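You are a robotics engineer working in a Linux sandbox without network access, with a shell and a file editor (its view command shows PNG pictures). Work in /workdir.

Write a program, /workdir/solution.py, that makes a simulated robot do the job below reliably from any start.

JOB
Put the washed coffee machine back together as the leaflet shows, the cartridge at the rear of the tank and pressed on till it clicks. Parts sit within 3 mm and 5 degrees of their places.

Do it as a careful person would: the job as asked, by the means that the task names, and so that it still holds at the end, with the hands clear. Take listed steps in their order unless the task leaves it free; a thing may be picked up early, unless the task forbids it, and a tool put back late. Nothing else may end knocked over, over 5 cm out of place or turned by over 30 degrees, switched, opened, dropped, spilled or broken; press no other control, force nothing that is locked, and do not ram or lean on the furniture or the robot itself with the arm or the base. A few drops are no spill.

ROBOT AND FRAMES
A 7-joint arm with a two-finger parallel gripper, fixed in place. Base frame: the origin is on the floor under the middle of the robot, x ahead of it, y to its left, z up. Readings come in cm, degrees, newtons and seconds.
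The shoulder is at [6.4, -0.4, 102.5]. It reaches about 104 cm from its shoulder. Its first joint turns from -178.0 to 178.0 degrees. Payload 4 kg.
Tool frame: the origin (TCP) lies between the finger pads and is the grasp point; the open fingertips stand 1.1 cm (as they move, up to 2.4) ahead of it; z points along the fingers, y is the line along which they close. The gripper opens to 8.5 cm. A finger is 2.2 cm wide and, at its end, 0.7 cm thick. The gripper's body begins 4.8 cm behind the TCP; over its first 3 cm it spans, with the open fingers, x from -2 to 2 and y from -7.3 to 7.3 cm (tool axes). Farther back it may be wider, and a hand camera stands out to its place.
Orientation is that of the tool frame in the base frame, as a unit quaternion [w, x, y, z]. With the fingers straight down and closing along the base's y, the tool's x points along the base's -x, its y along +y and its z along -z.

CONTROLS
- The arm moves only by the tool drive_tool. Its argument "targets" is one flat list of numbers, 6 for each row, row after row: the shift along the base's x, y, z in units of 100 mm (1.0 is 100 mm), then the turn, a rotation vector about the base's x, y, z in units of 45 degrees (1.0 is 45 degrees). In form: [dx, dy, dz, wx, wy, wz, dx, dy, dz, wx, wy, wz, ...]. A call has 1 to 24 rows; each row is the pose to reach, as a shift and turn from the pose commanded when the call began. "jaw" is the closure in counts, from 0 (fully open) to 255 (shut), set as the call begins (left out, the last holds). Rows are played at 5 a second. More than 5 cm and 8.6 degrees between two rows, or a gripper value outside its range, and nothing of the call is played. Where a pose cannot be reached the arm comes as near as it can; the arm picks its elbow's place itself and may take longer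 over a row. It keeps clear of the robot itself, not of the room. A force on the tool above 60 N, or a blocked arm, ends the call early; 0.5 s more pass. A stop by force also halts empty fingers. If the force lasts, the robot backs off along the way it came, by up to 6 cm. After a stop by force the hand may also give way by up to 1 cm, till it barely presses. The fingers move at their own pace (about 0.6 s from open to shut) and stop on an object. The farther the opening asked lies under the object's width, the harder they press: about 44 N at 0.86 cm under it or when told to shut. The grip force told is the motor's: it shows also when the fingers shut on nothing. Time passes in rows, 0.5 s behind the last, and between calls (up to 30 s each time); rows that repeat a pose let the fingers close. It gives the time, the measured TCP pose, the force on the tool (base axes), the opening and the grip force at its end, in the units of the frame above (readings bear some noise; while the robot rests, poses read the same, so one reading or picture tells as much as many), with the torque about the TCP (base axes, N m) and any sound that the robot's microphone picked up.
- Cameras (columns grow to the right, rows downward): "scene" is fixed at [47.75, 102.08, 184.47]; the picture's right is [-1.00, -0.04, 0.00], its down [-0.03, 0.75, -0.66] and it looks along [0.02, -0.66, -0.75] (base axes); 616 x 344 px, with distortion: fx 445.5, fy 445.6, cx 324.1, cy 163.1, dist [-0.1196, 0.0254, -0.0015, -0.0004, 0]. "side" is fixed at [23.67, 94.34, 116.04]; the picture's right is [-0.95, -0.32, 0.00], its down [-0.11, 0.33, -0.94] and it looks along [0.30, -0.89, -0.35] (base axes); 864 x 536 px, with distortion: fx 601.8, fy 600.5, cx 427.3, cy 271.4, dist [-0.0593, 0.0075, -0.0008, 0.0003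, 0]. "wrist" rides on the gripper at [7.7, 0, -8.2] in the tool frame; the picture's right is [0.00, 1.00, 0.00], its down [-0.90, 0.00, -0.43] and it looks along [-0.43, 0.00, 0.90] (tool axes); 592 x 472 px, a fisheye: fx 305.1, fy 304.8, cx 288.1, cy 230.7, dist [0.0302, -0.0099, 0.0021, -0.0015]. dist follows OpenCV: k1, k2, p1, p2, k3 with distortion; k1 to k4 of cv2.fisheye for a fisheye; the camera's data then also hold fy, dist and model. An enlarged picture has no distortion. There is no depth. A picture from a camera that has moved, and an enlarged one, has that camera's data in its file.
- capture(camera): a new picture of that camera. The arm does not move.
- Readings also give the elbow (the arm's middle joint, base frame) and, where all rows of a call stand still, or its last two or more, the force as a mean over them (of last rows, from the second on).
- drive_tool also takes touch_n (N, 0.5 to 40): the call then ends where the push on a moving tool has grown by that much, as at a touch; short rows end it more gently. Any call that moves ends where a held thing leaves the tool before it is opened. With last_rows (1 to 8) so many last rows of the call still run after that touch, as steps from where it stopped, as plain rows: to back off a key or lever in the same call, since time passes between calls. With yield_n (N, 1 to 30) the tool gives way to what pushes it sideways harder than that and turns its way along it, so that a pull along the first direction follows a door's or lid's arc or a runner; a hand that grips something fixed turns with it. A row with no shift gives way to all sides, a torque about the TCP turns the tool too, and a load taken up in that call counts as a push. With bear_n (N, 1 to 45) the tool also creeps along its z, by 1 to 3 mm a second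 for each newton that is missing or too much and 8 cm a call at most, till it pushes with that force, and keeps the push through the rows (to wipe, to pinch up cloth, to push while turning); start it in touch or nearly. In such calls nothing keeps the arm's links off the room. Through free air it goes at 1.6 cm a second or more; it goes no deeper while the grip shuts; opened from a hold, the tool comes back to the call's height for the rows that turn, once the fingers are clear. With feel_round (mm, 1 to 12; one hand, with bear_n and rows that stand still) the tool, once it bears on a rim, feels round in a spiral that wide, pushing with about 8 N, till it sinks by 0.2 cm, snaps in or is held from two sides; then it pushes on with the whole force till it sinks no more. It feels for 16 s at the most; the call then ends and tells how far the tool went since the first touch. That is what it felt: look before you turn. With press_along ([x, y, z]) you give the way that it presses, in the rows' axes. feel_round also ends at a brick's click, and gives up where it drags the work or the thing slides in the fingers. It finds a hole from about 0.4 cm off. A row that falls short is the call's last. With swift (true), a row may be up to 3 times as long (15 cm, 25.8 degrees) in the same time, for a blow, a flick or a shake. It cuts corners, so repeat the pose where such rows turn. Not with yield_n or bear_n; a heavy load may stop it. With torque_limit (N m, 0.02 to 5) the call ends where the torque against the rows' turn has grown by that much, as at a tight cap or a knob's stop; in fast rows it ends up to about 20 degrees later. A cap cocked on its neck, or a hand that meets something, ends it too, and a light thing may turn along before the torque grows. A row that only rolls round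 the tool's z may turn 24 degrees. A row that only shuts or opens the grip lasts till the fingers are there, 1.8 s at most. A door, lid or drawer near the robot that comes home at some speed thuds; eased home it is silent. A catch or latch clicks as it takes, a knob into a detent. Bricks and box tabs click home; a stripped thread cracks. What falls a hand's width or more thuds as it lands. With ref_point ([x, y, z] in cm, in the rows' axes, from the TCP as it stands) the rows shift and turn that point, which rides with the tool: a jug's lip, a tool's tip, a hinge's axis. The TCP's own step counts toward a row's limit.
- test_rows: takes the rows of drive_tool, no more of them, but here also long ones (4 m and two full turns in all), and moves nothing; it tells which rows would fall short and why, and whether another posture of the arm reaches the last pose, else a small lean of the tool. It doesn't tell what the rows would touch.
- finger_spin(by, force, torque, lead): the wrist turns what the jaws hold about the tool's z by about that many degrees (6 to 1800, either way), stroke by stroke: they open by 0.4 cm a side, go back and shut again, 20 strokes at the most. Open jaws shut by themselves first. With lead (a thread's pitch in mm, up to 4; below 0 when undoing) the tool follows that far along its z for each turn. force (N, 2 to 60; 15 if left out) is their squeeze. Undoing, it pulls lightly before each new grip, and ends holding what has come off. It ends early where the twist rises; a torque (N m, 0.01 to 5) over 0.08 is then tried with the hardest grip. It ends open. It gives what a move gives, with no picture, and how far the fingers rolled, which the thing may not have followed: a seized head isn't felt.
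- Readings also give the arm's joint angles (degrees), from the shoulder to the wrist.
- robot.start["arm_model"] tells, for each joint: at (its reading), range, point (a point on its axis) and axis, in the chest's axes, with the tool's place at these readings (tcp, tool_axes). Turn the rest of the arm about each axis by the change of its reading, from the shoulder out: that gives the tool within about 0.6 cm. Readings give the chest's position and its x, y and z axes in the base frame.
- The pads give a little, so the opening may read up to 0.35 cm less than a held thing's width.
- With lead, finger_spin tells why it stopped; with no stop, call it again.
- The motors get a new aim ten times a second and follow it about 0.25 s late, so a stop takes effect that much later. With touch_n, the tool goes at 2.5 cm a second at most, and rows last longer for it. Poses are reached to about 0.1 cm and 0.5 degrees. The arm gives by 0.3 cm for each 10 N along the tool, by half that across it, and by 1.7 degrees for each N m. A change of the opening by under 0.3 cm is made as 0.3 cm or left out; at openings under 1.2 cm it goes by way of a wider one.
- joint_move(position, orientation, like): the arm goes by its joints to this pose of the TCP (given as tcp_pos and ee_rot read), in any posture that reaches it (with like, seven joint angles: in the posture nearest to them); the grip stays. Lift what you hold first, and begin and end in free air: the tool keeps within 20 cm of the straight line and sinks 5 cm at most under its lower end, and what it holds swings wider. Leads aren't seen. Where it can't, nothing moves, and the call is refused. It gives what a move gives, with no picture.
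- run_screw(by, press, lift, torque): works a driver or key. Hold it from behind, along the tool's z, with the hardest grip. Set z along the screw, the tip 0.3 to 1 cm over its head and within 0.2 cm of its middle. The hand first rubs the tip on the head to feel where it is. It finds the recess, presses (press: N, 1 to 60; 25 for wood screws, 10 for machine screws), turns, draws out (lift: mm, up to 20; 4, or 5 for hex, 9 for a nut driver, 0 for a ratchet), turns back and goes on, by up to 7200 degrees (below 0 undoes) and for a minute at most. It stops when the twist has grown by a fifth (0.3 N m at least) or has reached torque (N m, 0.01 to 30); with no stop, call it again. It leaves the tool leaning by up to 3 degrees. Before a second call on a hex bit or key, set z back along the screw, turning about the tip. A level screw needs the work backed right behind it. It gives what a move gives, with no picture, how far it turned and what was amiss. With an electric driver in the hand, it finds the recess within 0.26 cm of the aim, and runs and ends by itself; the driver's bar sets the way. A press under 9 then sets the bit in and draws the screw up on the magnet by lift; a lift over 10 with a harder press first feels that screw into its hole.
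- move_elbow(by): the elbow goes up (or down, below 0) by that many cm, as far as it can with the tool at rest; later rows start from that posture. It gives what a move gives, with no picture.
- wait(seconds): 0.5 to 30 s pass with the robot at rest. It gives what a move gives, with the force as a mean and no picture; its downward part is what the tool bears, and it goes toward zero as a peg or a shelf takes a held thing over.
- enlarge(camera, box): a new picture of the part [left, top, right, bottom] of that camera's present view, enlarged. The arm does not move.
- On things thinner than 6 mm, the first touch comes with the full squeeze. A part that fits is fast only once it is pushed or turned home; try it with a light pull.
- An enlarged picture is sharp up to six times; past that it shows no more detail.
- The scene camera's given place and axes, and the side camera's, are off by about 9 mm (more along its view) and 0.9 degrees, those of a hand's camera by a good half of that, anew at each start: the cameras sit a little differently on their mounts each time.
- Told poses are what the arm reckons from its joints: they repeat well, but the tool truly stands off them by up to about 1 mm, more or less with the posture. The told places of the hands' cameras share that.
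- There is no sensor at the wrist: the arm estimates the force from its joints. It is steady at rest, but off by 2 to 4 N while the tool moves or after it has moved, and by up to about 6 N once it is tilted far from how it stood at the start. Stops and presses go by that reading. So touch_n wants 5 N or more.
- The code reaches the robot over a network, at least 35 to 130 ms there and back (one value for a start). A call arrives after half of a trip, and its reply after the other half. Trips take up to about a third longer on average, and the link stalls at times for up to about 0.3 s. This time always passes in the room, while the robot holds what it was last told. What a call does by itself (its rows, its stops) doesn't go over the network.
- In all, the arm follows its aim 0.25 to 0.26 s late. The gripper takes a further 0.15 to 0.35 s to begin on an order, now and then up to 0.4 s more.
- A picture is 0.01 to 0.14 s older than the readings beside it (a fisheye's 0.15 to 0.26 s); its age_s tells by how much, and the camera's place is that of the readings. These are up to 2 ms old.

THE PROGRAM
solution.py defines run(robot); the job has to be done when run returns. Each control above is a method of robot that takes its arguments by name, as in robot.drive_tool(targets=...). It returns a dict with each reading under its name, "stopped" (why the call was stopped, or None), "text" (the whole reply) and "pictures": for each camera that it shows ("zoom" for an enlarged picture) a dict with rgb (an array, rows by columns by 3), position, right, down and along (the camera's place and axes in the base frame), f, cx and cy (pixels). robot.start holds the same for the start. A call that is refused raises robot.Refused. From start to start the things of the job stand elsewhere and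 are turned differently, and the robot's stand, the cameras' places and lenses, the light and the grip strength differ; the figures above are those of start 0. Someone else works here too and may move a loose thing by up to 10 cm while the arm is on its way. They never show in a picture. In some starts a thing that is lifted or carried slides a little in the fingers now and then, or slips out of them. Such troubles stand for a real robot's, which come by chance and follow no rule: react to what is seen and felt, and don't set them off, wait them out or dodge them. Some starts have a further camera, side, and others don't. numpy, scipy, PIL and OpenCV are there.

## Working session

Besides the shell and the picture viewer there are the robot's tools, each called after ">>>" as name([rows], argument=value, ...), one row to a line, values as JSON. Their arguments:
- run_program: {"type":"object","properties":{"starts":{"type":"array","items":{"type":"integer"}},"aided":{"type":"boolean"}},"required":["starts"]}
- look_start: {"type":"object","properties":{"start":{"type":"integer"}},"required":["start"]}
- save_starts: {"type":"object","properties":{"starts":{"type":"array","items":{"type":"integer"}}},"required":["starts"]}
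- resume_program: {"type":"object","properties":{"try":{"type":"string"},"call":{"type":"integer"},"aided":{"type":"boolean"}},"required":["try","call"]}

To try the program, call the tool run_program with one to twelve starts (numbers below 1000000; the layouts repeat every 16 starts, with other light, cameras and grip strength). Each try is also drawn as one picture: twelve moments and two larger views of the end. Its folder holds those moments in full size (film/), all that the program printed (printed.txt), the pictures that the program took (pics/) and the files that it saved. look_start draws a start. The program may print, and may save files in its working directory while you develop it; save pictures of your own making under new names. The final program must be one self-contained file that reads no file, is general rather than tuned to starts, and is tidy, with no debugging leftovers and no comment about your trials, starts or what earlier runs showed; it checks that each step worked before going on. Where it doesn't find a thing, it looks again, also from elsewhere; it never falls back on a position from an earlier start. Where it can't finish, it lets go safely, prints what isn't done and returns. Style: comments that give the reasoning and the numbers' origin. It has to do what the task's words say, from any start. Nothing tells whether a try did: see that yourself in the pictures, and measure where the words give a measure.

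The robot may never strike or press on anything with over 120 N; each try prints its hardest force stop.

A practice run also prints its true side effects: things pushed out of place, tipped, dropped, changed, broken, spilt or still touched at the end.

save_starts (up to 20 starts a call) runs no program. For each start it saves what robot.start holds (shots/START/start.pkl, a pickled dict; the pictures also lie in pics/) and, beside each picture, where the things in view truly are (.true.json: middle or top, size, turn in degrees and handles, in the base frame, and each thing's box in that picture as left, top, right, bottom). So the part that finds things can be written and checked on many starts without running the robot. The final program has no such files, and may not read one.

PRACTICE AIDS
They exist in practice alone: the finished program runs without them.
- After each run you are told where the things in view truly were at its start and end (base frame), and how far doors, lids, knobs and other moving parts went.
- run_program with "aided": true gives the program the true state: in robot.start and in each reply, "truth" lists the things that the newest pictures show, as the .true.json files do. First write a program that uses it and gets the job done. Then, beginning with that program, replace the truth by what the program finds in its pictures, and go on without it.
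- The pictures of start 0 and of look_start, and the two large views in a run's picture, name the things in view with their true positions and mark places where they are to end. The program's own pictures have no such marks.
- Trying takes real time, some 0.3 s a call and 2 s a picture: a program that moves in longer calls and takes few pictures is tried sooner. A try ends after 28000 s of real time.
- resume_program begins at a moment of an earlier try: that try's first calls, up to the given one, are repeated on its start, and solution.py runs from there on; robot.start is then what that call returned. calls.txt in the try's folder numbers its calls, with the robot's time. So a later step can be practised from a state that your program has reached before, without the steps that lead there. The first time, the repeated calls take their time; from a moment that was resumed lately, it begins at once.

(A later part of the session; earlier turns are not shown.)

```bash
cd /workdir; cat src/g_look.py
```

```text
from f_plan import *


# ----------------------------------------------------------------------------------------
# Looking about.
# ----------------------------------------------------------------------------------------
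# A thing that is there shows its colour on half its surface or more.
COLOURED = 0.4
# A push that has grown by this much (N) on the way down means that something is in the way.
BUMP = 12.0
# So few points of its edges, under half of what a small part has in full view, tell nothing about a thing.
FEW = 55


def upright(model, pose):
    """A level frame under a body's middle, to turn it about."""
    return shift(*apply(pose, model.middle)[:2], apply(pose, model.points)[:, 2].min())


def offset(model, a, b, turns=1):
    """How far apart two poses of a model are: its middle (cm) and its turn (degrees)."""
    angle = np.linalg.norm(rotvec(a @ inv(b))) if turns else angle_between(a[:3, 2], b[:3, 2])
    return np.linalg.norm(apply(a, model.middle) - apply(b, model.middle)), angle


class Lookout:
    """Carries the hand about, and keeps the scene true to what the wrist camera shows."""

    def __init__(self, robot):
        self.arm = Arm(robot)
        self.scene = Scene(find_table(robot.start['pictures']))
        self.camera = Camera(robot, self.arm.pose, self.scene.table)
        # The part in the hand, the tool's pose in its frame, and the width it is held by.
        self.held, self.grip, self.width = None, None, None
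        # Things that have to be looked for, each with the point where it was last.
        self.lost = {}
        # For each part, its poses in the frames of the holders that it may have slipped into.
        self.holders = {name: {} for name in PARTS}
        # For each thing, the poses where it seemed to be till a closer look.
        self.mirages = {name: [] for name in PARTS}
        # The parts whose ends have yet to be told apart, and whether the hand has met something.
        self.untold, self.bumped = set(), False

    # ------------------------------------------------------------------ getting about
    def balls(self, opening=None):
        balls = hand_balls(round(opening or self.arm.opening, 1))
        if self.held:
            points = apply(inv(self.grip), PARTS[self.held].model.surface(200)[0])
            balls = np.concatenate([balls, np.column_stack([points, np.full(len(points), 0.1)])])
        return balls

    def in_hand(self):
        return [(PARTS[self.held].model, self.arm.pose @ inv(self.grip))] if self.held else []

    def feel_held(self):
        """Notices by the fingers' opening that the part has slipped out."""
        if self.held and self.arm.opening < max(self.width - 0.6, 0.08):
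            (model, pose), name = self.in_hand()[0], self.held
            self.held, self.lost[name] = None, apply(pose, model.middle)
            self.arm.open_to(self.width + 0.3)
            raise Trouble(f'the {name} has slipped out of the fingers')

    @property
    def least(self):
        """How high the hand passes over the bare table. A part is carried low, so that it doesn't
        fall far if it slips. Else the hand stays over the loose parts (12 cm), and till the leaflet
        is found over that too (26 cm)."""
        return self.scene.height + (29 if 'leaflet' not in self.scene.poses else 3 if self.held and not self.lost else 13)

    def travel(self, goal, opening=None, watch=()):
        """Goes up, over and, by feel, down to a pose. Before it goes down it sets the fingers and
        checks that the things in `watch` are still in their places."""
        arm, may_rise = self.arm, True
        hands = [self.balls(width) for width in (np.linspace(arm.opening, opening, 4) if opening else [None])]
        # The arm picks its elbow's place as it rises, so the swing is worked out again up there.
        for legs_left in range(8, -1, -1):
            way = route(arm, self.scene, goal, hands, self.least, may_rise and legs_left, self.held, legs_left > 3)
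            if way is None:
                self.scene.failed.append(goal)
                self.edge_away()
                raise Trouble('there is no free way for the arm')
            up, angles, down = way
            if len(up) > 1:
                may_rise = arm.play(paced(up))
            else:
                may_rise = arm.swing(angles, arm.forward(angles[-1:])[0] if down is None else down[0])
            self.feel_held()
            if arm.stopped or not (may_rise or len(up) > 1):
                raise self.bump(goal, f'the arm was stopped on its way: {arm.stopped or "out of reach"}')
            if len(up) == 1 and down is not None:
                break
        if opening:
            arm.open_to(opening)
            if arm.opening > opening + 0.4:
                arm.open_to(arm.opening + 1)
                raise self.bump(goal, 'there is something between the fingers')
        if watch:
            self.confirm(watch)
        if not arm.play([*paced(down), goal] if len(down) > 1 else [goal], touch_n=BUMP):
            self.feel_held()
            arm.glide(shift(0, 0, 2) @ arm.pose)
            raise self.bump(goal, 'the hand met something on its way down')
        self.feel_held()

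    def edge_away(self):
        """Moves the hand by 2 cm: up, back or aside, whichever way has the most room."""
        arm = self.arm
        ways = [Z, -arm.pose[:3, 2], *(unit(radial(side) + Z / 3) for side in range(0, 360, 45))]
        poses = np.array([[shift(far * way) @ arm.pose for far in (1, 2)] for way in ways])
        room = self.scene.clearance(arm_balls(arm, poses, self.balls())).sum(1)
        arm.glide(poses[room.argmax(), 1], touch_n=BUMP)

    def bump(self, goal, message):
        """The trouble of a hand that didn't get to its goal. Things near it are then in doubt."""
        self.scene.failed.append(goal)
        self.bumped = True
        for name, pose in self.scene.poses.items():
            if name not in self.scene.bases and np.linalg.norm((pose - self.arm.pose)[:2, 3]) < 25:
                self.lose(name)
        return Trouble(message)

    def view(self, middle, radius):
        return self.camera.view(self.arm.pose, self.arm.opening, middle, radius)

    def looks_steeply(self):
        """Whether the camera looks down enough to tell how far from it a thing stands."""
        return angle_between(self.arm.pose[:3, :3] @ SIGHT, -Z) < 45

    def look_from(self, target, distance, radius, cost):
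        """A view of a target from the best place at that distance; `cost` rates poses and lines of sight."""
        opening = None if self.held else FULL_OPENING
        for distance in distance + np.arange(0, 25, 6):
            poses, strain, sights = viewpoints(self.arm, self.scene, self.camera, target, distance, self.balls(opening))
            low = self.scene.too_low(placed(poses, self.balls(opening)), self.least)
            if len(poses):
                best = np.argmin(strain + cost(poses, sights) + low)
                self.travel(poses[best], opening if self.arm.opening < 8 else None)
                return self.view(target, radius)
        raise Trouble('there is no place to look from')

    def look_down(self, target, distance, radius):
        return self.look_from(target, distance, radius, lambda poses, sights: angle_between(sights, -Z) / 20)

    def look_round(self, target, distance, radius, count, earlier=(), apart=40):
        """The earlier views and so many more, from sides that far apart (degrees) and with the hand turned differently."""
        views = list(earlier)

        def sameness(poses, sights):
            cost = angle_between(sights, -Z) / 40
            if views:
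                sides = np.min([angle_between(sights, target - view.pose[:3, 3]) for view in views], 0)
                turns = np.min([angle_between(poses[:, :3, 1], view.tool[:3, 1]) for view in views], 0)
                cost = cost - 2.5 * (np.minimum(sides / apart, 1) + np.minimum(turns / 70, 1))
            return cost

        for _ in range(count):
            views.append(self.look_from(target, distance, radius, sameness))
        return views

    def sweep(self, depth=-9):
        """Five views along the table, that far behind its middle line, and one towards its back."""
        table = self.scene.table
        start = np.sign(apply(inv(table), self.arm.pose[:3, 3])[0] or 1)
        shots = [((start * x, depth, 0), 54, 28, -Z) for x in (44, 22, 0, -22, -44)] + [((5, 15, 8), 62, 45, (0, 0.6, -0.8))]
        return [self.look_from(apply(table, target), distance, radius, lambda poses, sights: (
            angle_between(sights, table[:3, :3] @ way) / 12 + angle_between(poses[:, :3, 1], table[:3, 0]) / 40))
            for target, distance, radius, way in shots]

    # ------------------------------------------------------------------ finding things
    def guess(self, name, pose=None, loose=1.0):
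        """A thing, with what is in it, as it may have moved on the table or in its holder."""
        scene, model = self.scene, PARTS[name].model
        known = scene.poses.get(name, pose)
        pose = known if pose is None else pose
        bodies = [(model, pose)] + [(body, pose @ inv(known) @ place) for body, place in scene.bodies(scene.group(name)[1:])]
        if name == 'scoop' and scene.bases.get(name) == 'block':
            # It is top-heavy, and leans as far as the hole lets it, 10 degrees, to any side.
            leans = [np.r_[0, 0, 0, np.degrees(np.cross(pose[:3, 2], Z)) + 10 * radial(side)] for side in range(0, 360, 40)]
            return Guess(bodies, [0.2, 0.2, 0.02, 7, 7, 20], shift(apply(pose, 1.4 * Z)), leans)
        if scene.bases.get(name) == 'block':
            return Guess(bodies, [0.2, 0.2, 0.02, 4, 4, 0], shift(apply(pose, 1.4 * Z)))
        if name in scene.bases:
            return Guess(bodies, [0.3, 0.3, 0.3, 3, 3, 5 * bool(PARTS[name].turns)], upright(model, pose))
        spin = min(8, 50 / model.reach) * loose
        if name in scene.perched:
            return Guess(bodies, [0.6 * loose] * 3 + [spin] * 3, pose @ shift(model.middle))
        if name == 'scoop' and 'block' in scene.poses and PARTS['block'].model.distance(
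                apply(inv(scene.poses['block']) @ pose, model.points)).min() < 0.3:
            # Its bowl may lie on the block's foot, 0.4 cm up, with the tip of its handle on the table.
            return Guess(bodies, [loose, loose, 0, 3, 3, spin], shift(pose[:3, 3]))
        return Guess(bodies, [loose, loose, 0, 0, 0, spin], upright(model, pose))

    def others(self, name):
        """The bodies that may hide a thing."""
        groups = [part for thing in (name, *self.lost) for part in self.scene.group(thing)]
        return self.scene.bodies(without=groups) + self.in_hand()

    def edge_count(self, name, views):
        """How many points of a thing's edges the views can show."""
        return sum(len(view.edges(self.scene.bodies([name])[0], self.others(name))['points']) for view in views)

    def proof(self, views, guess, others, least=SURE):
        """How much speaks for a fitted guess: 0 unless a view has most of it, and its edges and
        colour are there; else the more, the more of its edges are."""
        model, pose = guess.bodies[0]
        points = apply(pose, model.surface(60)[0])
        if (guess.support < least or max(view.shows(points).mean() for view in views) < 0.6
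                or colour_support(views, guess.bodies[0], others + guess.bodies[1:]) < COLOURED):
            return 0
        return (guess.support - SEEN) * np.sqrt(guess.count)

    def find(self, name, views, around, radius, rests, least=SURE):
        """Searches the views for a thing, and enters it in the scene if it is there. It is taken to be
        on the table in one of these rests or, if none are given, to lie anyhow on other things."""
        scene, part, others = self.scene, PARTS[name], self.others(name)
        model, tried, most, best = part.model, [], 0, None
        scene.perched = scene.perched - {name} if rests else scene.perched | {name}

        def among(pose, poses):
            return any(np.less(offset(model, pose, other, part.turns), (1.2, 15)).all() for other in poses)

        for rough in (search(views, part, rests, around, radius, scene.table) if rests
                      else search_anyhow(views, part, around, radius, others, scene.height)):
            points = apply(rough, model.surface(60)[0])
            if among(rough, tried) or any(
                    np.mean(body.distance(apply(inv(place), points)) < 0) > 0.2 for body, place in others):
                continue
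            # The block's ends differ only while the pipe stands in it. Else the least turn is the likeliest.
            ends = sorted(rough @ part.likenesses(), key=lambda end: offset(model, end, scene.poses.get(name, rough))[1])
            for pose in ends[:2 if 'pipe' in scene.group(name)[1:] else 1]:
                guess = self.guess(name, pose)
                # A fit that is half way there is given more steps.
                for _ in range(3):
                    before = guess.support
                    fit(views, [guess], others, max(0.9, model.reach / 18))
                    if not max(0.33, before + 0.03) < guess.support < 0.7:
                        break
                proof = self.proof(views, guess, others, least)
                if proof > most and not among(guess.pose, self.mirages[name]):
                    most, best = proof, guess.pose
            tried += [rough, guess.pose]
            if len(tried) >= (8 if most else 24) * (1 if rests else 3):
                break
        if most:
            scene.move(name, best @ inv(scene.poses.setdefault(name, best)))
            self.lost.pop(name, None)
            if part.mark:
                self.untold.add(name)
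        return bool(most)

    def find_again(self, name, views, around, radius, rests):
        """Finds a lost thing. In one view a small part can be mistaken for the edges of others, so
        unless it is just where it was, it has to be found in two closer views from other sides too."""
        scene, part = self.scene, PARTS[name]
        before = scene.poses.get(name)
        for view in views:
            view.known, view.maps = self.others(name), {}
        for _ in range(3):
            if not self.find(name, views, around, radius, rests):
                break
            pose = scene.poses[name]
            if name not in ORDER or (before is not None and np.less(offset(part.model, before, pose, part.turns), (0.4, 6)).all()):
                return True
            self.lost[name] = middle = apply(pose, part.model.middle)
            close = self.look_round(middle, 24 + part.model.reach, 4 + part.model.reach, 2, views[:1], 35 if rests else 18)[1:]
            # Close up, faint inner edges count too, so less support has to do.
            if self.find(name, close, middle, 0, rests, least=0.49):
                return True
            self.mirages[name].append(scene.remove(name))
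        return False

    def find_in_holder(self, name, views):
        """Checks whether a part is in a place that it was taken from or was being put into."""
        scene = self.scene
        for base, place in self.holders[name].items():
            scene.poses[name], scene.bases[name] = scene.poses[base] @ place, base
            others = self.others(name)
            guess = refine(views, self.guess(name), others, 0.5)
            if self.proof(views, guess, others):
                scene.poses[name] = guess.pose
                del self.lost[name]
                return True
            scene.remove(name)
        return False

    def tell_ends(self, name):
        """Looks at the mark of a part whose ends are much alike, and turns its pose round if need be:
        in light and shade alike, the tank's spigot is redder than its floor by 0.1 or more, and so is the
        outlet's nozzle than its socket. Where the mark can't be seen, as in a tank on its side, the ends
        stay untold."""
        model, pose = self.scene.bodies([name])[0]
        points, face = model.surface(4000)
        marked = np.flatnonzero(model.colours[face] == PARTS[name].mark)
        points, face = points[marked], face[marked]
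        flip = shift(model.middle) @ turn(Z, 180) @ shift(-model.middle)
        middle, distance, eyes = apply(pose, model.middle), 28, []

        def visible(eye, pose):
            local = apply(inv(pose), eye)
            seen = (model.normals[face] @ unit(local - points.mean(0)) > 0.2) & ~model.hides(local, points)
            for body, place in self.others(name):
                seen &= ~body.hides(apply(inv(place), eye), apply(inv(place) @ pose, points))
            return seen

        def hidden(poses, sights):
            ways, index = np.unique(np.round(sights, 2), axis=0, return_inverse=True)
            counts = np.array([min(visible(middle - distance * way, pose @ end).sum() for end in (np.eye(4), flip))
                               for way in ways])
            again = sum(angle_between(sights, middle - eye) < 15 for eye in eyes)
            return 6 * (1 - counts / max(counts.max(), 1))[index] + 3 * again

        for _ in range(3):
            view = self.look_from(middle, distance, model.reach + 2, hidden)
            eyes.append(view.pose[:3, 3])
            self.refit(name, [view])
            tones_seen = []
            for end in (self.scene.poses[name], self.scene.poses[name] @ flip):
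                spots = apply(end, points[visible(eyes[-1], end)])
                spots = spots[view.shows(spots)]
                tones_seen.append(sample(view.tone, view.pixels(spots)[None])[0, :, 1].mean() if len(spots) else np.nan)
            if abs(tones_seen[0] - tones_seen[1]) > 0.07:
                self.scene.poses[name] = self.scene.poses[name] @ (flip if tones_seen[0] < tones_seen[1] else np.eye(4))
                self.untold.remove(name)
                return

    def refit(self, name, views, spread=0.6):
        """Corrects a thing's pose by these views; tells how far it was off (cm)."""
        guess, before = refine(views, self.guess(name, loose=0.5), self.others(name), spread), self.scene.poses[name]
        if guess.count < FEW:
            return 0
        if guess.support < SEEN:
            self.lose(name)
            raise Trouble(f'the {name} is not where it was')
        self.scene.move(name, guess.motion)
        far, angle = offset(PARTS[name].model, before, guess.pose, PARTS[name].turns)
        return far + np.radians(angle) * PARTS[name].model.reach

    def lose(self, name):
        """Marks a thing as lost, and for a part in a holder that one too."""
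        scene = self.scene
        for thing in filter(None, (scene.bases.get(name), name)):
            self.lost[thing] = apply(scene.poses[thing], PARTS[thing].model.middle)

    def confirm(self, names):
        """Checks, from where the hand is, those of these things that it has well in view, and in
        one wide picture the other loose things beside which it is to go down."""
        scene, eye = self.scene, self.arm.pose @ self.camera.on_tool
        names = dict.fromkeys(scene.bases.get(name, name) for name in names)
        for name in names:
            model, pose = scene.bodies([name])[0]
            middle = apply(pose, model.middle)
            if angle_between(apply(inv(eye), middle), Z) < 40 and self.refit(
                    name, [self.view(middle, model.reach + 3)], 0.8) > 1.2:
                raise Trouble(f'the {name} has been moved')
        wide = self.view(apply(eye, 10 * Z), 99)
        for name in [name for name in scene.poses if name not in (*names, *scene.bases, 'leaflet')]:
            (model, pose), others, guess = scene.bodies([name])[0], self.others(name), self.guess(name, loose=0.3)
            near = np.linalg.norm((pose - self.arm.pose)[:2, 3]) < 22 + model.reach
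            if near and wide.nears((model, pose)) and wide.shows(apply(pose, model.surface(60)[0]), others).mean() > 0.5:
                fit([wide], [guess], others, 0.25)
                # Where a thing has gone, shadows and the like bear out a quarter of its edges at the most.
                if guess.count > 40 and guess.support < 0.28:
                    self.lose(name)
                    raise Trouble(f'the {name} is not where it was')

    def survey(self):
        """Finds all the things, and with them how the camera sits on its mount."""
        scene, middle = self.scene, self.scene.table[:3, 3]
        scene.poses, scene.bases, self.lost = {}, {}, {}
        views = self.sweep()
        self.guess_mount(views)
        for name in ('leaflet', 'machine'):
            if not self.find(name, views, middle, 70, PARTS[name].rests[:1]):
                self.lost[name] = middle
        self.find_lost()
        close = self.calibrate()
        # The pipe and the tube dry in the block, and are looked for as one with it.
        scene.poses.update(block=np.eye(4), pipe=BLOCK_HOLES['pipe'], tube=BLOCK_HOLES['tube'])
        scene.bases.update(pipe='block', tube='block')
        self.lost = {name: middle for name in ['block', *ORDER] if name not in scene.bases}
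        # The more things are known, seen from near and far, the more exactly they give the mount;
        # and with a better mount, more of them are found.
        self.align(views + close)
        for _ in range(2):
            if [name for name in list(self.lost) if self.find(name, views, middle, 70, PARTS[name].rests[:1])]:
                self.align(views + close)
        edges = Guess([(TABLE_TOP, scene.table)], [2, 2, 0, 0, 0, 2], scene.table)
        fit(views, [edges], scene.bodies(), 2.0)
        if edges.support > SEEN:
            scene.table[:] = edges.pose

    def guess_mount(self, views):
        """A first fit of the camera's mount, to what is most like the machine. With the mount as it is
        told, the views may disagree by half a centimetre, and then they bear nothing out."""
        scene, machine = self.scene, PARTS['machine']
        best = (SURE, np.eye(4), scene.height)
        for rough in search(views, machine, machine.rests, scene.table[:3, 3], 70, scene.table)[:5]:
            guess, self.camera.mount = self.guess('machine', rough), np.eye(4)
            fit(views, [guess], [], 1.2, calibrate=True)
            if guess.support > best[0]:
                best = (guess.support, self.camera.mount, guess.pose[2, 3])
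        _, self.camera.mount, scene.table[2, 3] = best

    def align(self, views):
        """Fits the camera's mount and all the known things together."""
        names = [name for name in self.scene.poses if name not in (*self.scene.bases, *self.lost)]
        guesses = [self.guess(name, loose=0.5) for name in names]
        fit(views, guesses, [], 0.3, calibrate=True)
        for name, guess in zip(names, guesses):
            self.scene.move(name, guess.motion)
        self.scene.table[2, 3] = self.scene.poses['machine'][2, 3]

    def calibrate(self):
        """Fits the camera's mount to five views of the machine, and returns these."""
        scene, mount = self.scene, self.camera.mount
        for _ in range(3):
            views = self.look_round(apply(scene.poses['machine'], 8 * Z), 36, 17, 5)
            guess = Guess(scene.bodies(['machine']), [1, 1, 0, 0, 0, 3], scene.poses['machine'])
            fit(views, [guess], [], 0.8, calibrate=True)
            # Had it been moved in between, no one pose would suit nearly all of its edges.
            if guess.support > 0.7:
                scene.table[2, 3] = guess.pose[2, 3]
                scene.poses['machine'] = guess.pose
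                return views
            self.camera.mount = mount
            self.lost['machine'] = guess.pose[:3, 3]
            self.find_lost()
        raise Trouble("the machine's pictures don't agree with each other")

    def look_for(self, name, around):
        """Looks for a thing on the table round its last place, from above and from two sides; then closely in
        its holders; then on top of what stands there; then all over the table and the machine. Tells whether it is found."""
        scene, part, reach = self.scene, PARTS[name], PARTS[name].model.reach

        def in_holders():
            middles = [apply(scene.poses[base] @ place, part.model.middle) for base, place in self.holders[name].items()]
            return any(self.find_in_holder(name, self.look_round(middle, 24 + reach, 4 + reach, 2))
                       for middle in middles if np.linalg.norm((middle - around)[:2]) < 15)

        def on_things(place, apart):
            middle = place + 12 * Z
            return name in ORDER and self.find_again(name, self.look_round(middle, 38, 17, 3, apart=apart), middle, 15, [])

        def on_table(depth):
            return self.find_again(name, self.sweep(depth), scene.table[:3, 3], 70, part.rests)

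        views = [self.look_down(around, 38 + reach, 16 + reach)]
        if self.find_in_holder(name, views) or self.find_again(name, views, around, 14, part.rests):
            return True
        views = self.look_round(around, 44, 26, 2, views)
        # Only steep views show the inside of the tank, only slanted ones what lies under the basket.
        return (self.find_in_holder(name, views) or self.find_again(name, views, around, 24, part.rests)
                or in_holders() or on_things(around, 20) or on_table(-14)
                or on_things(scene.poses.get('machine', scene.table)[:3, 3], 45) or on_table(6))

    def find_lost(self):
        scene = self.scene
        while self.lost:
            name, around = next(iter(self.lost.items()))
            if name in scene.bases:
                around, base = scene.poses[name][:3, 3], scene.bases[name]
                self.holders[name][base] = inv(scene.poses[base]) @ scene.remove(name)
            self.mirages[name] = []
            if not self.look_for(name, np.r_[around[:2], scene.height]):
                del self.lost[name]
                scene.remove(name)
                if name != 'leaflet':
                    raise Missing(f'the {name} is nowhere to be seen')
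```

```bash
cd /workdir; cat src/b_parts.py; ls runs | tail -30
```

```text
from a_geometry import *


# ----------------------------------------------------------------------------------------
# The parts. All sizes were measured by laying these shapes over close-up pictures, to about
# half a millimetre. A part's z runs up from its underside as it sits in the machine. The
# machine's x runs from its tower to its hot plate; its front, with the switch, faces -y.
# ----------------------------------------------------------------------------------------
class Site:
    """A place to grip: the point between the pads, the line along which they close and the
    width there. `cost` is what it is worse by than the part's best site."""

    def __init__(self, point, across, width, cost=0.0):
        self.point, self.across, self.width, self.cost = np.array(point, float), unit(across), width, cost


class Part:
    """A model with what is needed to find, hold and fit it.

    downs:   roughly the directions (own axes) on which it can rest, the usual one first
    steady:  on how many of those it may be set down
    turns:   in how many turns about its z it is the same; 0 for a round part
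    seat:    its place in the machine's frame
    carrier: the thing that it has to fit closely there
    guide:   a second thing that it has to fit, and that gives way to it
    depth:   how far it has to come straight down onto its seat
    rim:     how high over its seat it stops if it misses that
    fall:    how far it may slide by itself, if the hand has no room to go along
    play:    how far it can shift (cm), lean and turn (degrees) in its seat
    mark:    for a part whose ends look much alike, the colour that tells them apart
    loose:   whether it has room to be centred in its carrier after it has gone in
    """

    def __init__(self, solids, hull=None, downs=(-Z,), steady=1, turns=1, seat=(0, 0, 0), carrier='machine',
                 guide=None, depth=0.0, rim=None, fall=0.0, play=(0.1, 1, 1.5), mark=None, loose=False, sites=()):
        self.model, self.turns, self.play, self.mark, self.sites = Model(solids, hull), turns, play, mark, sites
        self.seat, self.carrier, self.guide, self.steady, self.loose = shift(seat), carrier, guide, steady, loose
        self.depth, self.rim, self.fall = depth, rim or depth, fall
        self.rests = [self.rest(unit(down)) for down in downs]

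    def rest(self, down):
        """Its pose on the face of its convex hull that is nearest to `down`."""
        normals = ConvexHull(self.model.points).equations[:, :3]
        down = normals[np.argmax(normals @ down)]
        axis = np.cross(down, -Z)
        return self.grounded(turn(unit(axis) if np.linalg.norm(axis) > 1e-6 else X, angle_between(down, -Z)))

    def grounded(self, pose):
        """The part, turned as in that pose, centred on the origin with its lowest point at no height."""
        points = apply(pose, self.model.points)
        middle = (points.min(0) + points.max(0)) / 2
        return shift(-middle[0], -middle[1], -points[:, 2].min()) @ pose

    def likenesses(self):
        """The turns about its z that leave it the same; every 15 degrees for a round part."""
        return np.array([turn(Z, a) for a in np.linspace(0, 360, self.turns or 24, endpoint=False)])


def radial(angle):
    return turn(Z, angle)[:3, 0]


TOWER, POST, PLATE = shift(-8.5, 0, 0), shift(-3, 0, 0), shift(5, 0, 0)
SCOOP_SOCKET = shift(-2.2, -5.2, 0)
NOZZLE = 13.5 * X
BOWL = shift(0, 0, 7.7) @ turn(X, 90)
JUG_HANDLE = [(4.2, 0, 7.3), (6.6, 0, 7.31), (7.6, 0, 6.6), (7.69, 0, 5.5), (7.41, 0, 2.0)]
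# The holes of the drying block. The tube's, once it is free, takes the scoop's handle with room to spare.
BLOCK_HOLES = {'pipe': shift(-7, 0, 0.4), 'tube': shift(0, 0, 0.4), 'scoop': shift(0, 0, 0.4)}
BLOCK_DEPTH = 2.8
# The leaflet is an A3 sheet that leans back, printed with five by three frames.
SHEET = shift(0, -7.5, 0.45) @ turn(X, 60)

PARTS = {
    'machine': Part([
        Box(12.5, 7, (0.25, 2.65), 'dark', 0.45),
        Box(3.6, 6.2, (2.25, 11), 'steel', 0.4, TOWER),
        *walls(3.0, 5.6, (11, 11.88), 0.5, 'dark', 0.15, TOWER),
        Box((-4.9, -1.4), 2.4, (2.25, 14), 'dark', 0.2),
        Box(0.7, 1.5, (13.6, 17), 'steel', 0.2, POST),
        ring(4.75, 5.3, 2.65, 3.1, 'dark', PLATE),
        Lathe([(0.46, 2.65), (0.9, 2.65), (0.9, 5.55), (0.55, 5.55), (0.46, 5.46)], 'dark', SCOOP_SOCKET),
        Box((-10, -7.8), (-7.4, -6.9), (0.7, 1.7), 'red', 0.1)]),
    # Of the block's three holes, which differ in size, the middle one looks the same from both ends.
    'block': Part([
        Box(9.5, 3, (0, 0.42), 'white'), Box(9.5, 2, (0.3, 3.2), 'white'), rod(0.575, 3.1, 3.201, 'dark')], turns=2),
    'leaflet': Part(
        [Box((x - 4, x + 4), (y + 0.05, y + 8.67), (-0.1, 0), 'paper', 0, SHEET)
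         for x in np.arange(-2, 3) * 8.1 for y in 0.75 + np.arange(3) * 8.72]
        + [Box(21, (0, 29.7), (-0.4, -0.05), 'paper', 0, SHEET)],
        hull=[Box(21, (-0.5, 29.7), (-1, 0.5), place=SHEET), Box(21, (0, 11), (0, 13))], downs=()),

    'tank': Part(
        [*walls(2.65, 5.25, (0, 10), 0.25, 'teal', 0.12), Box(2.7, 5.3, (0.01, 0.35), 'teal'),
         Lathe([(0.65, 0.35), (1.05, 0.35), (1.05, 2.5), (0.8, 2.5), (0.65, 2.35)], 'dark'),
         rod(0.6, 0.35, 1.2, 'white', 0.12, shift(0, 3.2, 0))],
        downs=(-Z, X, -X, Y, -Y, Z), seat=(-8.5, 0, 11), depth=0.9, play=(0.1, 0, 1), mark='white',
        sites=[Site((0, 0, 9.2), X, 5.8)]
        + [Site((0, y, z), X, 5.8, 1.0) for y in (-3.5, 3.5) for z in (9.2, 5, 1.5)]
        + [Site((0, y, 9.2), Y, 0.25, 2.5) for y in (-5.375, 5.375)]
        + [Site((x, 0, 9.2), X, 0.25, 2.5) for x in (-2.775, 2.775)]),
    'cartridge': Part(
        [Lathe([(0, 0), (1.3, 0), (1.3, 4.87), (1.11, 5.06), (0, 5.06)], 'white'),
         Lathe([(0, 5.06), (0.65, 5.06), (0.65, 8.6), (0.55, 8.7), (0, 8.7)], 'blue')],
        downs=(X, -Z), steady=2, turns=0, seat=(-8.5, 3.2, 11.35), carrier='tank', depth=9.7, play=(0.03, 5, 0),
        sites=[Site((0, 0, 8.1), Y, 1.3), Site((0, 0, 6.8), Y, 1.3, 0.5),
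               Site((0, 0, 4.2), Y, 2.6), Site((0, 0, 2.8), Y, 2.6)]),
    'pipe': Part(
        [rod(0.6, 0, 11.7, 'steel', 0.15)],
        downs=(X, -Z), turns=0, seat=(-8.5, 0, 11.35), carrier='tank', depth=9.7, rim=2.15, play=(0.05, 3, 0),
        sites=[Site((0, 0, 11), Y, 1.2), Site((0, 0, 8.5), Y, 1.2, 0.5), Site((0, 0, 6), Y, 1.2, 0.5)]),
    'tank lid': Part(
        [Box(2.9, 5.5, (0.55, 0.83), 'dark'), Box(2.52, 5.13, (0, 0.55), 'dark'),
         ring(0.73, 1.0, 0.55, 0.831, 'dark')]
        + [Box(0.58, (s * 2.23, s * 4.58), (0.6, 2.44), 'dark', 0.16) for s in (-1, 1)],
        downs=(-Z, Z, (0.57, 0, 0.82)), turns=2, seat=(-8.5, 0, 20.45), carrier='tank', guide='pipe',
        depth=2.7, rim=0.55, play=(0.13, 0, 1.5), loose=True,
        sites=[Site((0, 3.4, 2.0), X, 1.16), Site((0, 3.4, 2.0), Y, 2.35, 1.0),
               Site((0, 3.5, 0.69), X, 5.8, 3.0), Site((2.3, 0, 0.41), Z, 0.83, 3.0)]),
    'jug': Part(
        [Lathe([(0, 0), (4.6, 0), (4.6, 5.16), (3.7, 7.15), (0, 7.15)], 'glass'),
         ring(3.63, 3.73, 7.19, 7.96, 'dark'), Box((3.7, 4.28), 0.58, (6.84, 7.87), 'dark')]
        + [rod(0.58, 0, np.linalg.norm(np.subtract(b, a)), 'dark', 0, along(a, b))
           for a, b in zip(JUG_HANDLE, JUG_HANDLE[1:])],
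        downs=(-Z, Z, (0.52, 0.85, 0), (0.52, -0.85, 0)), seat=(5, 0, 2.65), depth=1.0, rim=0.45,
        play=(0.15, 0, 5),
        sites=[Site((0, 0, 7.65), radial(a), 7.46, abs(a - 90) / 100) for a in range(30, 151, 15)]
        + [Site((6.9, 0, 6.9), Y, 1.16, 3.0), Site((7.6, 0, 4), Y, 1.16, 3.0)]),
    'jug lid': Part(
        [Lathe([(0.56, 0), (3.09, 0), (3.09, 0.75), (3.8, 0.75), (3.8, 1.1), (1.6, 1.1), (1.6, 2.2),
                (0.72, 2.2), (0.56, 2.04)], 'dark')],
        downs=(-Z, Z, (0.45, 0, 0.89)), turns=0, seat=(5, 0, 9.9), depth=0.8, play=(0.4, 0, 0),
        sites=[Site((0, 0, 1.9), Y, 3.2), Site((0, 0, 0.92), Y, 7.6, 3.0), Site((3.0, 0, 0.55), Z, 1.1, 3.0)]),
    'tube': Part(
        [rod(0.49, 0, 7.56, 'red', 0.1),
         Lathe([(0.39, 7.56), (1.1, 7.56), (1.1, 8.5), (0.7, 8.5), (0.39, 8.23)], 'red')],
        downs=((1, 0, -0.08), Z, -Z), turns=0, seat=(5, 0, 4.55), carrier='jug lid', depth=7.6, fall=1.0,
        loose=True,
        sites=[Site((0, 0, 8.3), Y, 2.2), Site((0, 0, 5.2), Y, 0.98, 0.5)]),
    'bracket': Part(
        [*walls(0.74, 1.55, (0, 2.78), 0.37, 'dark'), Box((1.1, 4.5), 1.57, (0, 0.79), 'dark'),
         Lathe([(3.11, 0), (4.3, 0), (4.3, 0.79), (3.23, 0.79), (3.11, 0.67)], 'dark', shift(8, 0, 0))],
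        downs=(-Z, (0.18, 0, 1), (-0.3, 1, 0), (-0.3, -1, 0)), seat=(-3, 0, 14), depth=3.0,
        sites=[Site((0, 0, 2.1), Y, 3.84), Site((0, 0, 2.1), X, 2.22, 0.5), Site((2.6, 0, 0.55), Y, 3.14, 1.5)]
        + [Site((8, 0, 0.55) + 3.7 * radial(a), radial(a), 1.3, 3.0) for a in range(-135, 136, 45)]
        + [Site((8, 0, 0.4) + 3.7 * radial(a), Z, 0.79, 3.0) for a in (-90, 0, 90)]),
    # The bracket sags by a degree on its post, so what it carries sits 0.13 cm low.
    'basket': Part(
        [Lathe([(0, 0), (2.79, 0), (3.02, 1.42), (3.73, 1.42), (4.51, 6), (4.21, 6), (3.46, 1.7),
                (2.7, 1.7), (2.7, 0.41), (0, 0.41)], 'brown')],
        downs=(-Z, Z, (1, 0, -0.17)), turns=0, seat=(5, 0, 13.27), carrier='bracket', depth=1.6,
        # Flat pads on the curved wall stand 0.15 cm wider than it is thick.
        sites=[Site((4.2, 0, 5.5), (0.986, 0, -0.168), 0.45), Site((0, 0, 0.8), Y, 5.85, 2.0)]),
    'mesh': Part(
        [Lathe([(0, 0), (2.2, 0), (3.54, 4.31), (3.7, 4.31), (3.7, 4.61), (3.45, 4.61), (2.1, 0.22),
                (0, 0.22)], 'gold'),
         rod(0.29, 0.2, 3.1, 'dark'), rod(0.7, 3.02, 4.72, 'dark', 0.1)],
        downs=(-Z, Z, (1, 0, -0.35)), turns=0, seat=(5, 0, 13.67), carrier='basket', depth=5.7, rim=1.3,
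        play=(0.2, 1, 0), loose=True,
        sites=[Site((0, 0, 4.3), Y, 1.4), Site((0, 0, 4.46), Y, 7.4, 2.0),
               Site((3.35, 0, 4.2), (0.955, 0, -0.297), 0.5, 3.0), Site((0, 0, 0.4), Y, 5.0, 3.0)]),
    # It leans with the basket, so it is set 0.1 cm back: that brings its knob under the outlet's nozzle.
    'basket lid': Part(
        [Lathe([(0.7, 0), (3.9, 0), (3.9, 0.59), (4.6, 0.59), (4.6, 0.8), (1.18, 0.88), (1.18, 3.7),
                (0.83, 3.7), (0.7, 3.57)], 'dark')],
        downs=(-Z, (0.64, 0, 0.77), Z), turns=0, seat=(4.9, 0, 18.68), depth=0.7, rim=0.6, play=(0.3, 1, 0),
        sites=[Site((0, 0, 3.1), Y, 2.36), Site((3.6, 0, 0.4), Z, 0.8, 3.0), Site((0, 0, 0), Y, 7.8, 3.0)]),
    # The scoop stands on the tip of its handle with the bowl open to the front.
    'scoop': Part(
        [rod(0.4, 0, 6.56, 'white', 0.1), Lathe([(0, -0.9), (1.1, -0.9), (1.6, 0.9), (0, 0.9)], 'white', BOWL)],
        downs=(-Y, Y, (1, 0.28, -0.16), (-1, 0.28, -0.16), -Z), steady=2, seat=(-2.2, -5.2, 2.65), depth=3.0,
        fall=2.0, play=(0.06, 3, 8),
        sites=[Site((0, 0, 8.75), Y, 1.8)]
        + [Site((0, 0, z), across, 0.8, 0.5 + (z < 3)) for z in (1.0, 2.0, 3.0, 3.8, 4.6) for across in (X, Y)]),
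    'outlet arm': Part(
        [Box((-1.1, 14.6), 1.1, (1.18, 2.4), 'steel', 0.32), ring(0.65, 1.07, 0, 1.18, 'dark'),
         Lathe([(0, 0), (0.52, 0), (0.52, 0.57), (1.06, 0.57), (1.06, 1.18), (0, 1.18)], 'red', shift(NOZZLE))],
        downs=(-Z, Z, Y, -Y), seat=(-8.5, 0, 21.9), carrier='pipe', guide='basket lid', depth=1.3, mark='red',
        loose=True,
        sites=[Site((x, 0, 2.0), Y, 2.2, abs(x - 6.75) / 6) for x in (2.5, 6.75, 11)]
        + [Site((6.75, 0, 1.79), Z, 1.22, 1.0), Site((0, 0, 0.4), X, 2.14, 2.0)]
        + [Site((x, 0, 1.4), Y, 2.2, 2.0) for x in (2.5, 11)]),
}
# These two stand on feet and a prop that their models leave out.
PARTS['machine'].rests = PARTS['leaflet'].rests = [np.eye(4)]

# The leaflet's steps. Its last picture shows both the scoop and the outlet arm.
ORDER = ['tank', 'cartridge', 'pipe', 'tank lid', 'jug', 'jug lid', 'tube', 'bracket', 'basket', 'mesh',
         'basket lid', 'scoop', 'outlet arm']

# The table's top is 120 x 70 cm. Its frame lies in the middle of the top, y away from the robot.
TABLE_HALF = np.array([60.0, 35.0])
TABLE_HEIGHT = 74.0
TABLE_TOP = Model([Box(*TABLE_HALF, (-0.01, 0))])


# ----------------------------------------------------------------------------------------
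# The hand, in the tool's frame: the gripper's linkage, its body, the camera and the wrist.
# ----------------------------------------------------------------------------------------
FULL_OPENING = 8.5


def fingertip(opening):
    """How far the fingertips stand ahead of the TCP: they swing on links of 5.75 cm."""
    return np.sqrt(5.75 ** 2 - (opening / 2 - 0.57) ** 2) - 3.3


def hand_solids(opening):
    half, tip, share = opening / 2, fingertip(opening), opening / FULL_OPENING
    knuckle, heel = (half + 0.75, tip - 4.45), (half + 2.55, tip - 5.1)
    elbow = (5.55 + 0.9 * share, -6.4 - 2.4 * share)

    def link(a, b, length, width, thickness):
        place = shift(0, *np.add(a, b) / 2) @ turn(X, np.degrees(np.arctan2(a[0] - b[0], b[1] - a[1])))
        return Box(width, thickness, length / 2 + thickness, place=place)

    finger = [Box(1.1, (half, half + 0.7), (tip - 3.75, tip)),
              Box(1.1, (half + 0.4, half + 1.3), (tip - 4.2, tip - 0.65)),
              link(knuckle, heel, 1.9, 1.5, 0.65), link((1.32, -7.75), knuckle, 5.75, 1.95, 0.65),
              link(heel, elbow, 4.6, 1.5, 0.8), link(elbow, (3.06, -8.35), 3.2, 1.5, 0.9)]
    other = [Box(*box.half, place=turn(Z, 180) @ box.place) for box in finger]
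    return finger + other + [Box(2.0, 2.2, (-8.9, -4.9)), Box((-5.3, -3), 1.6, (-12, -8)),
                             Box((3, 9.8), 1.3, (-11.6, -8.2)), Box((3, 7.7), 4.6, (-16.2, -13.6))]


@functools.lru_cache(maxsize=None)
def finger_model(opening):
    """The fingers and the palm, which hide things from the wrist camera."""
    return Model(hand_solids(opening)[:12] + [Box(2.0, 2.6, (-8.9, -5.35))])


@functools.lru_cache(maxsize=None)
def hand_balls(opening):
    """Balls (x, y, z, radius) that fill the hand and the wrist, for quick tests against things."""
    half, tip = opening / 2, fingertip(opening)
    # Balls leave corners out, so those of the fingertips are added as points.
    balls = [(x, s * y, tip, 0) for x in (-1.1, 1.1) for y in (half + 0.1, half + 0.7) for s in (-1, 1)]
    for box in hand_solids(opening):
        radius = box.half.min()
        spans = [np.linspace(-h, h, 1 + int(np.ceil(h / radius - 1e-6))) for h in box.half - radius]
        centres = apply(box.place, np.stack(np.meshgrid(*spans), -1).reshape(-1, 3))
        # The larger bodies are known less exactly than the fingers and get some room to spare.
        balls += [(*centre, radius + 0.3 * (radius > 1)) for centre in centres]
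    balls += [(0, 0, -11.2, 4.3)] + [(0, 0, z, 4.8) for z in np.arange(-14.5, -33, -4)]
    return np.array(balls)
023_start1009
023_start1012
023_start1013
023_start1015
023_start1022
023_start1023
023_start1027
023_start1030
023_start1034
023_start1037
024_start1029
024_start1031
024_start1032
024_start1033
024_start1035
024_start1036
024_start1038
024_start1039
024_start1040
024_start1041
025_start1042
025_start1043
025_start1044
025_start1045
025_start1046
025_start1047
025_start1049
025_start1051
025_start1055
025_start1057
```

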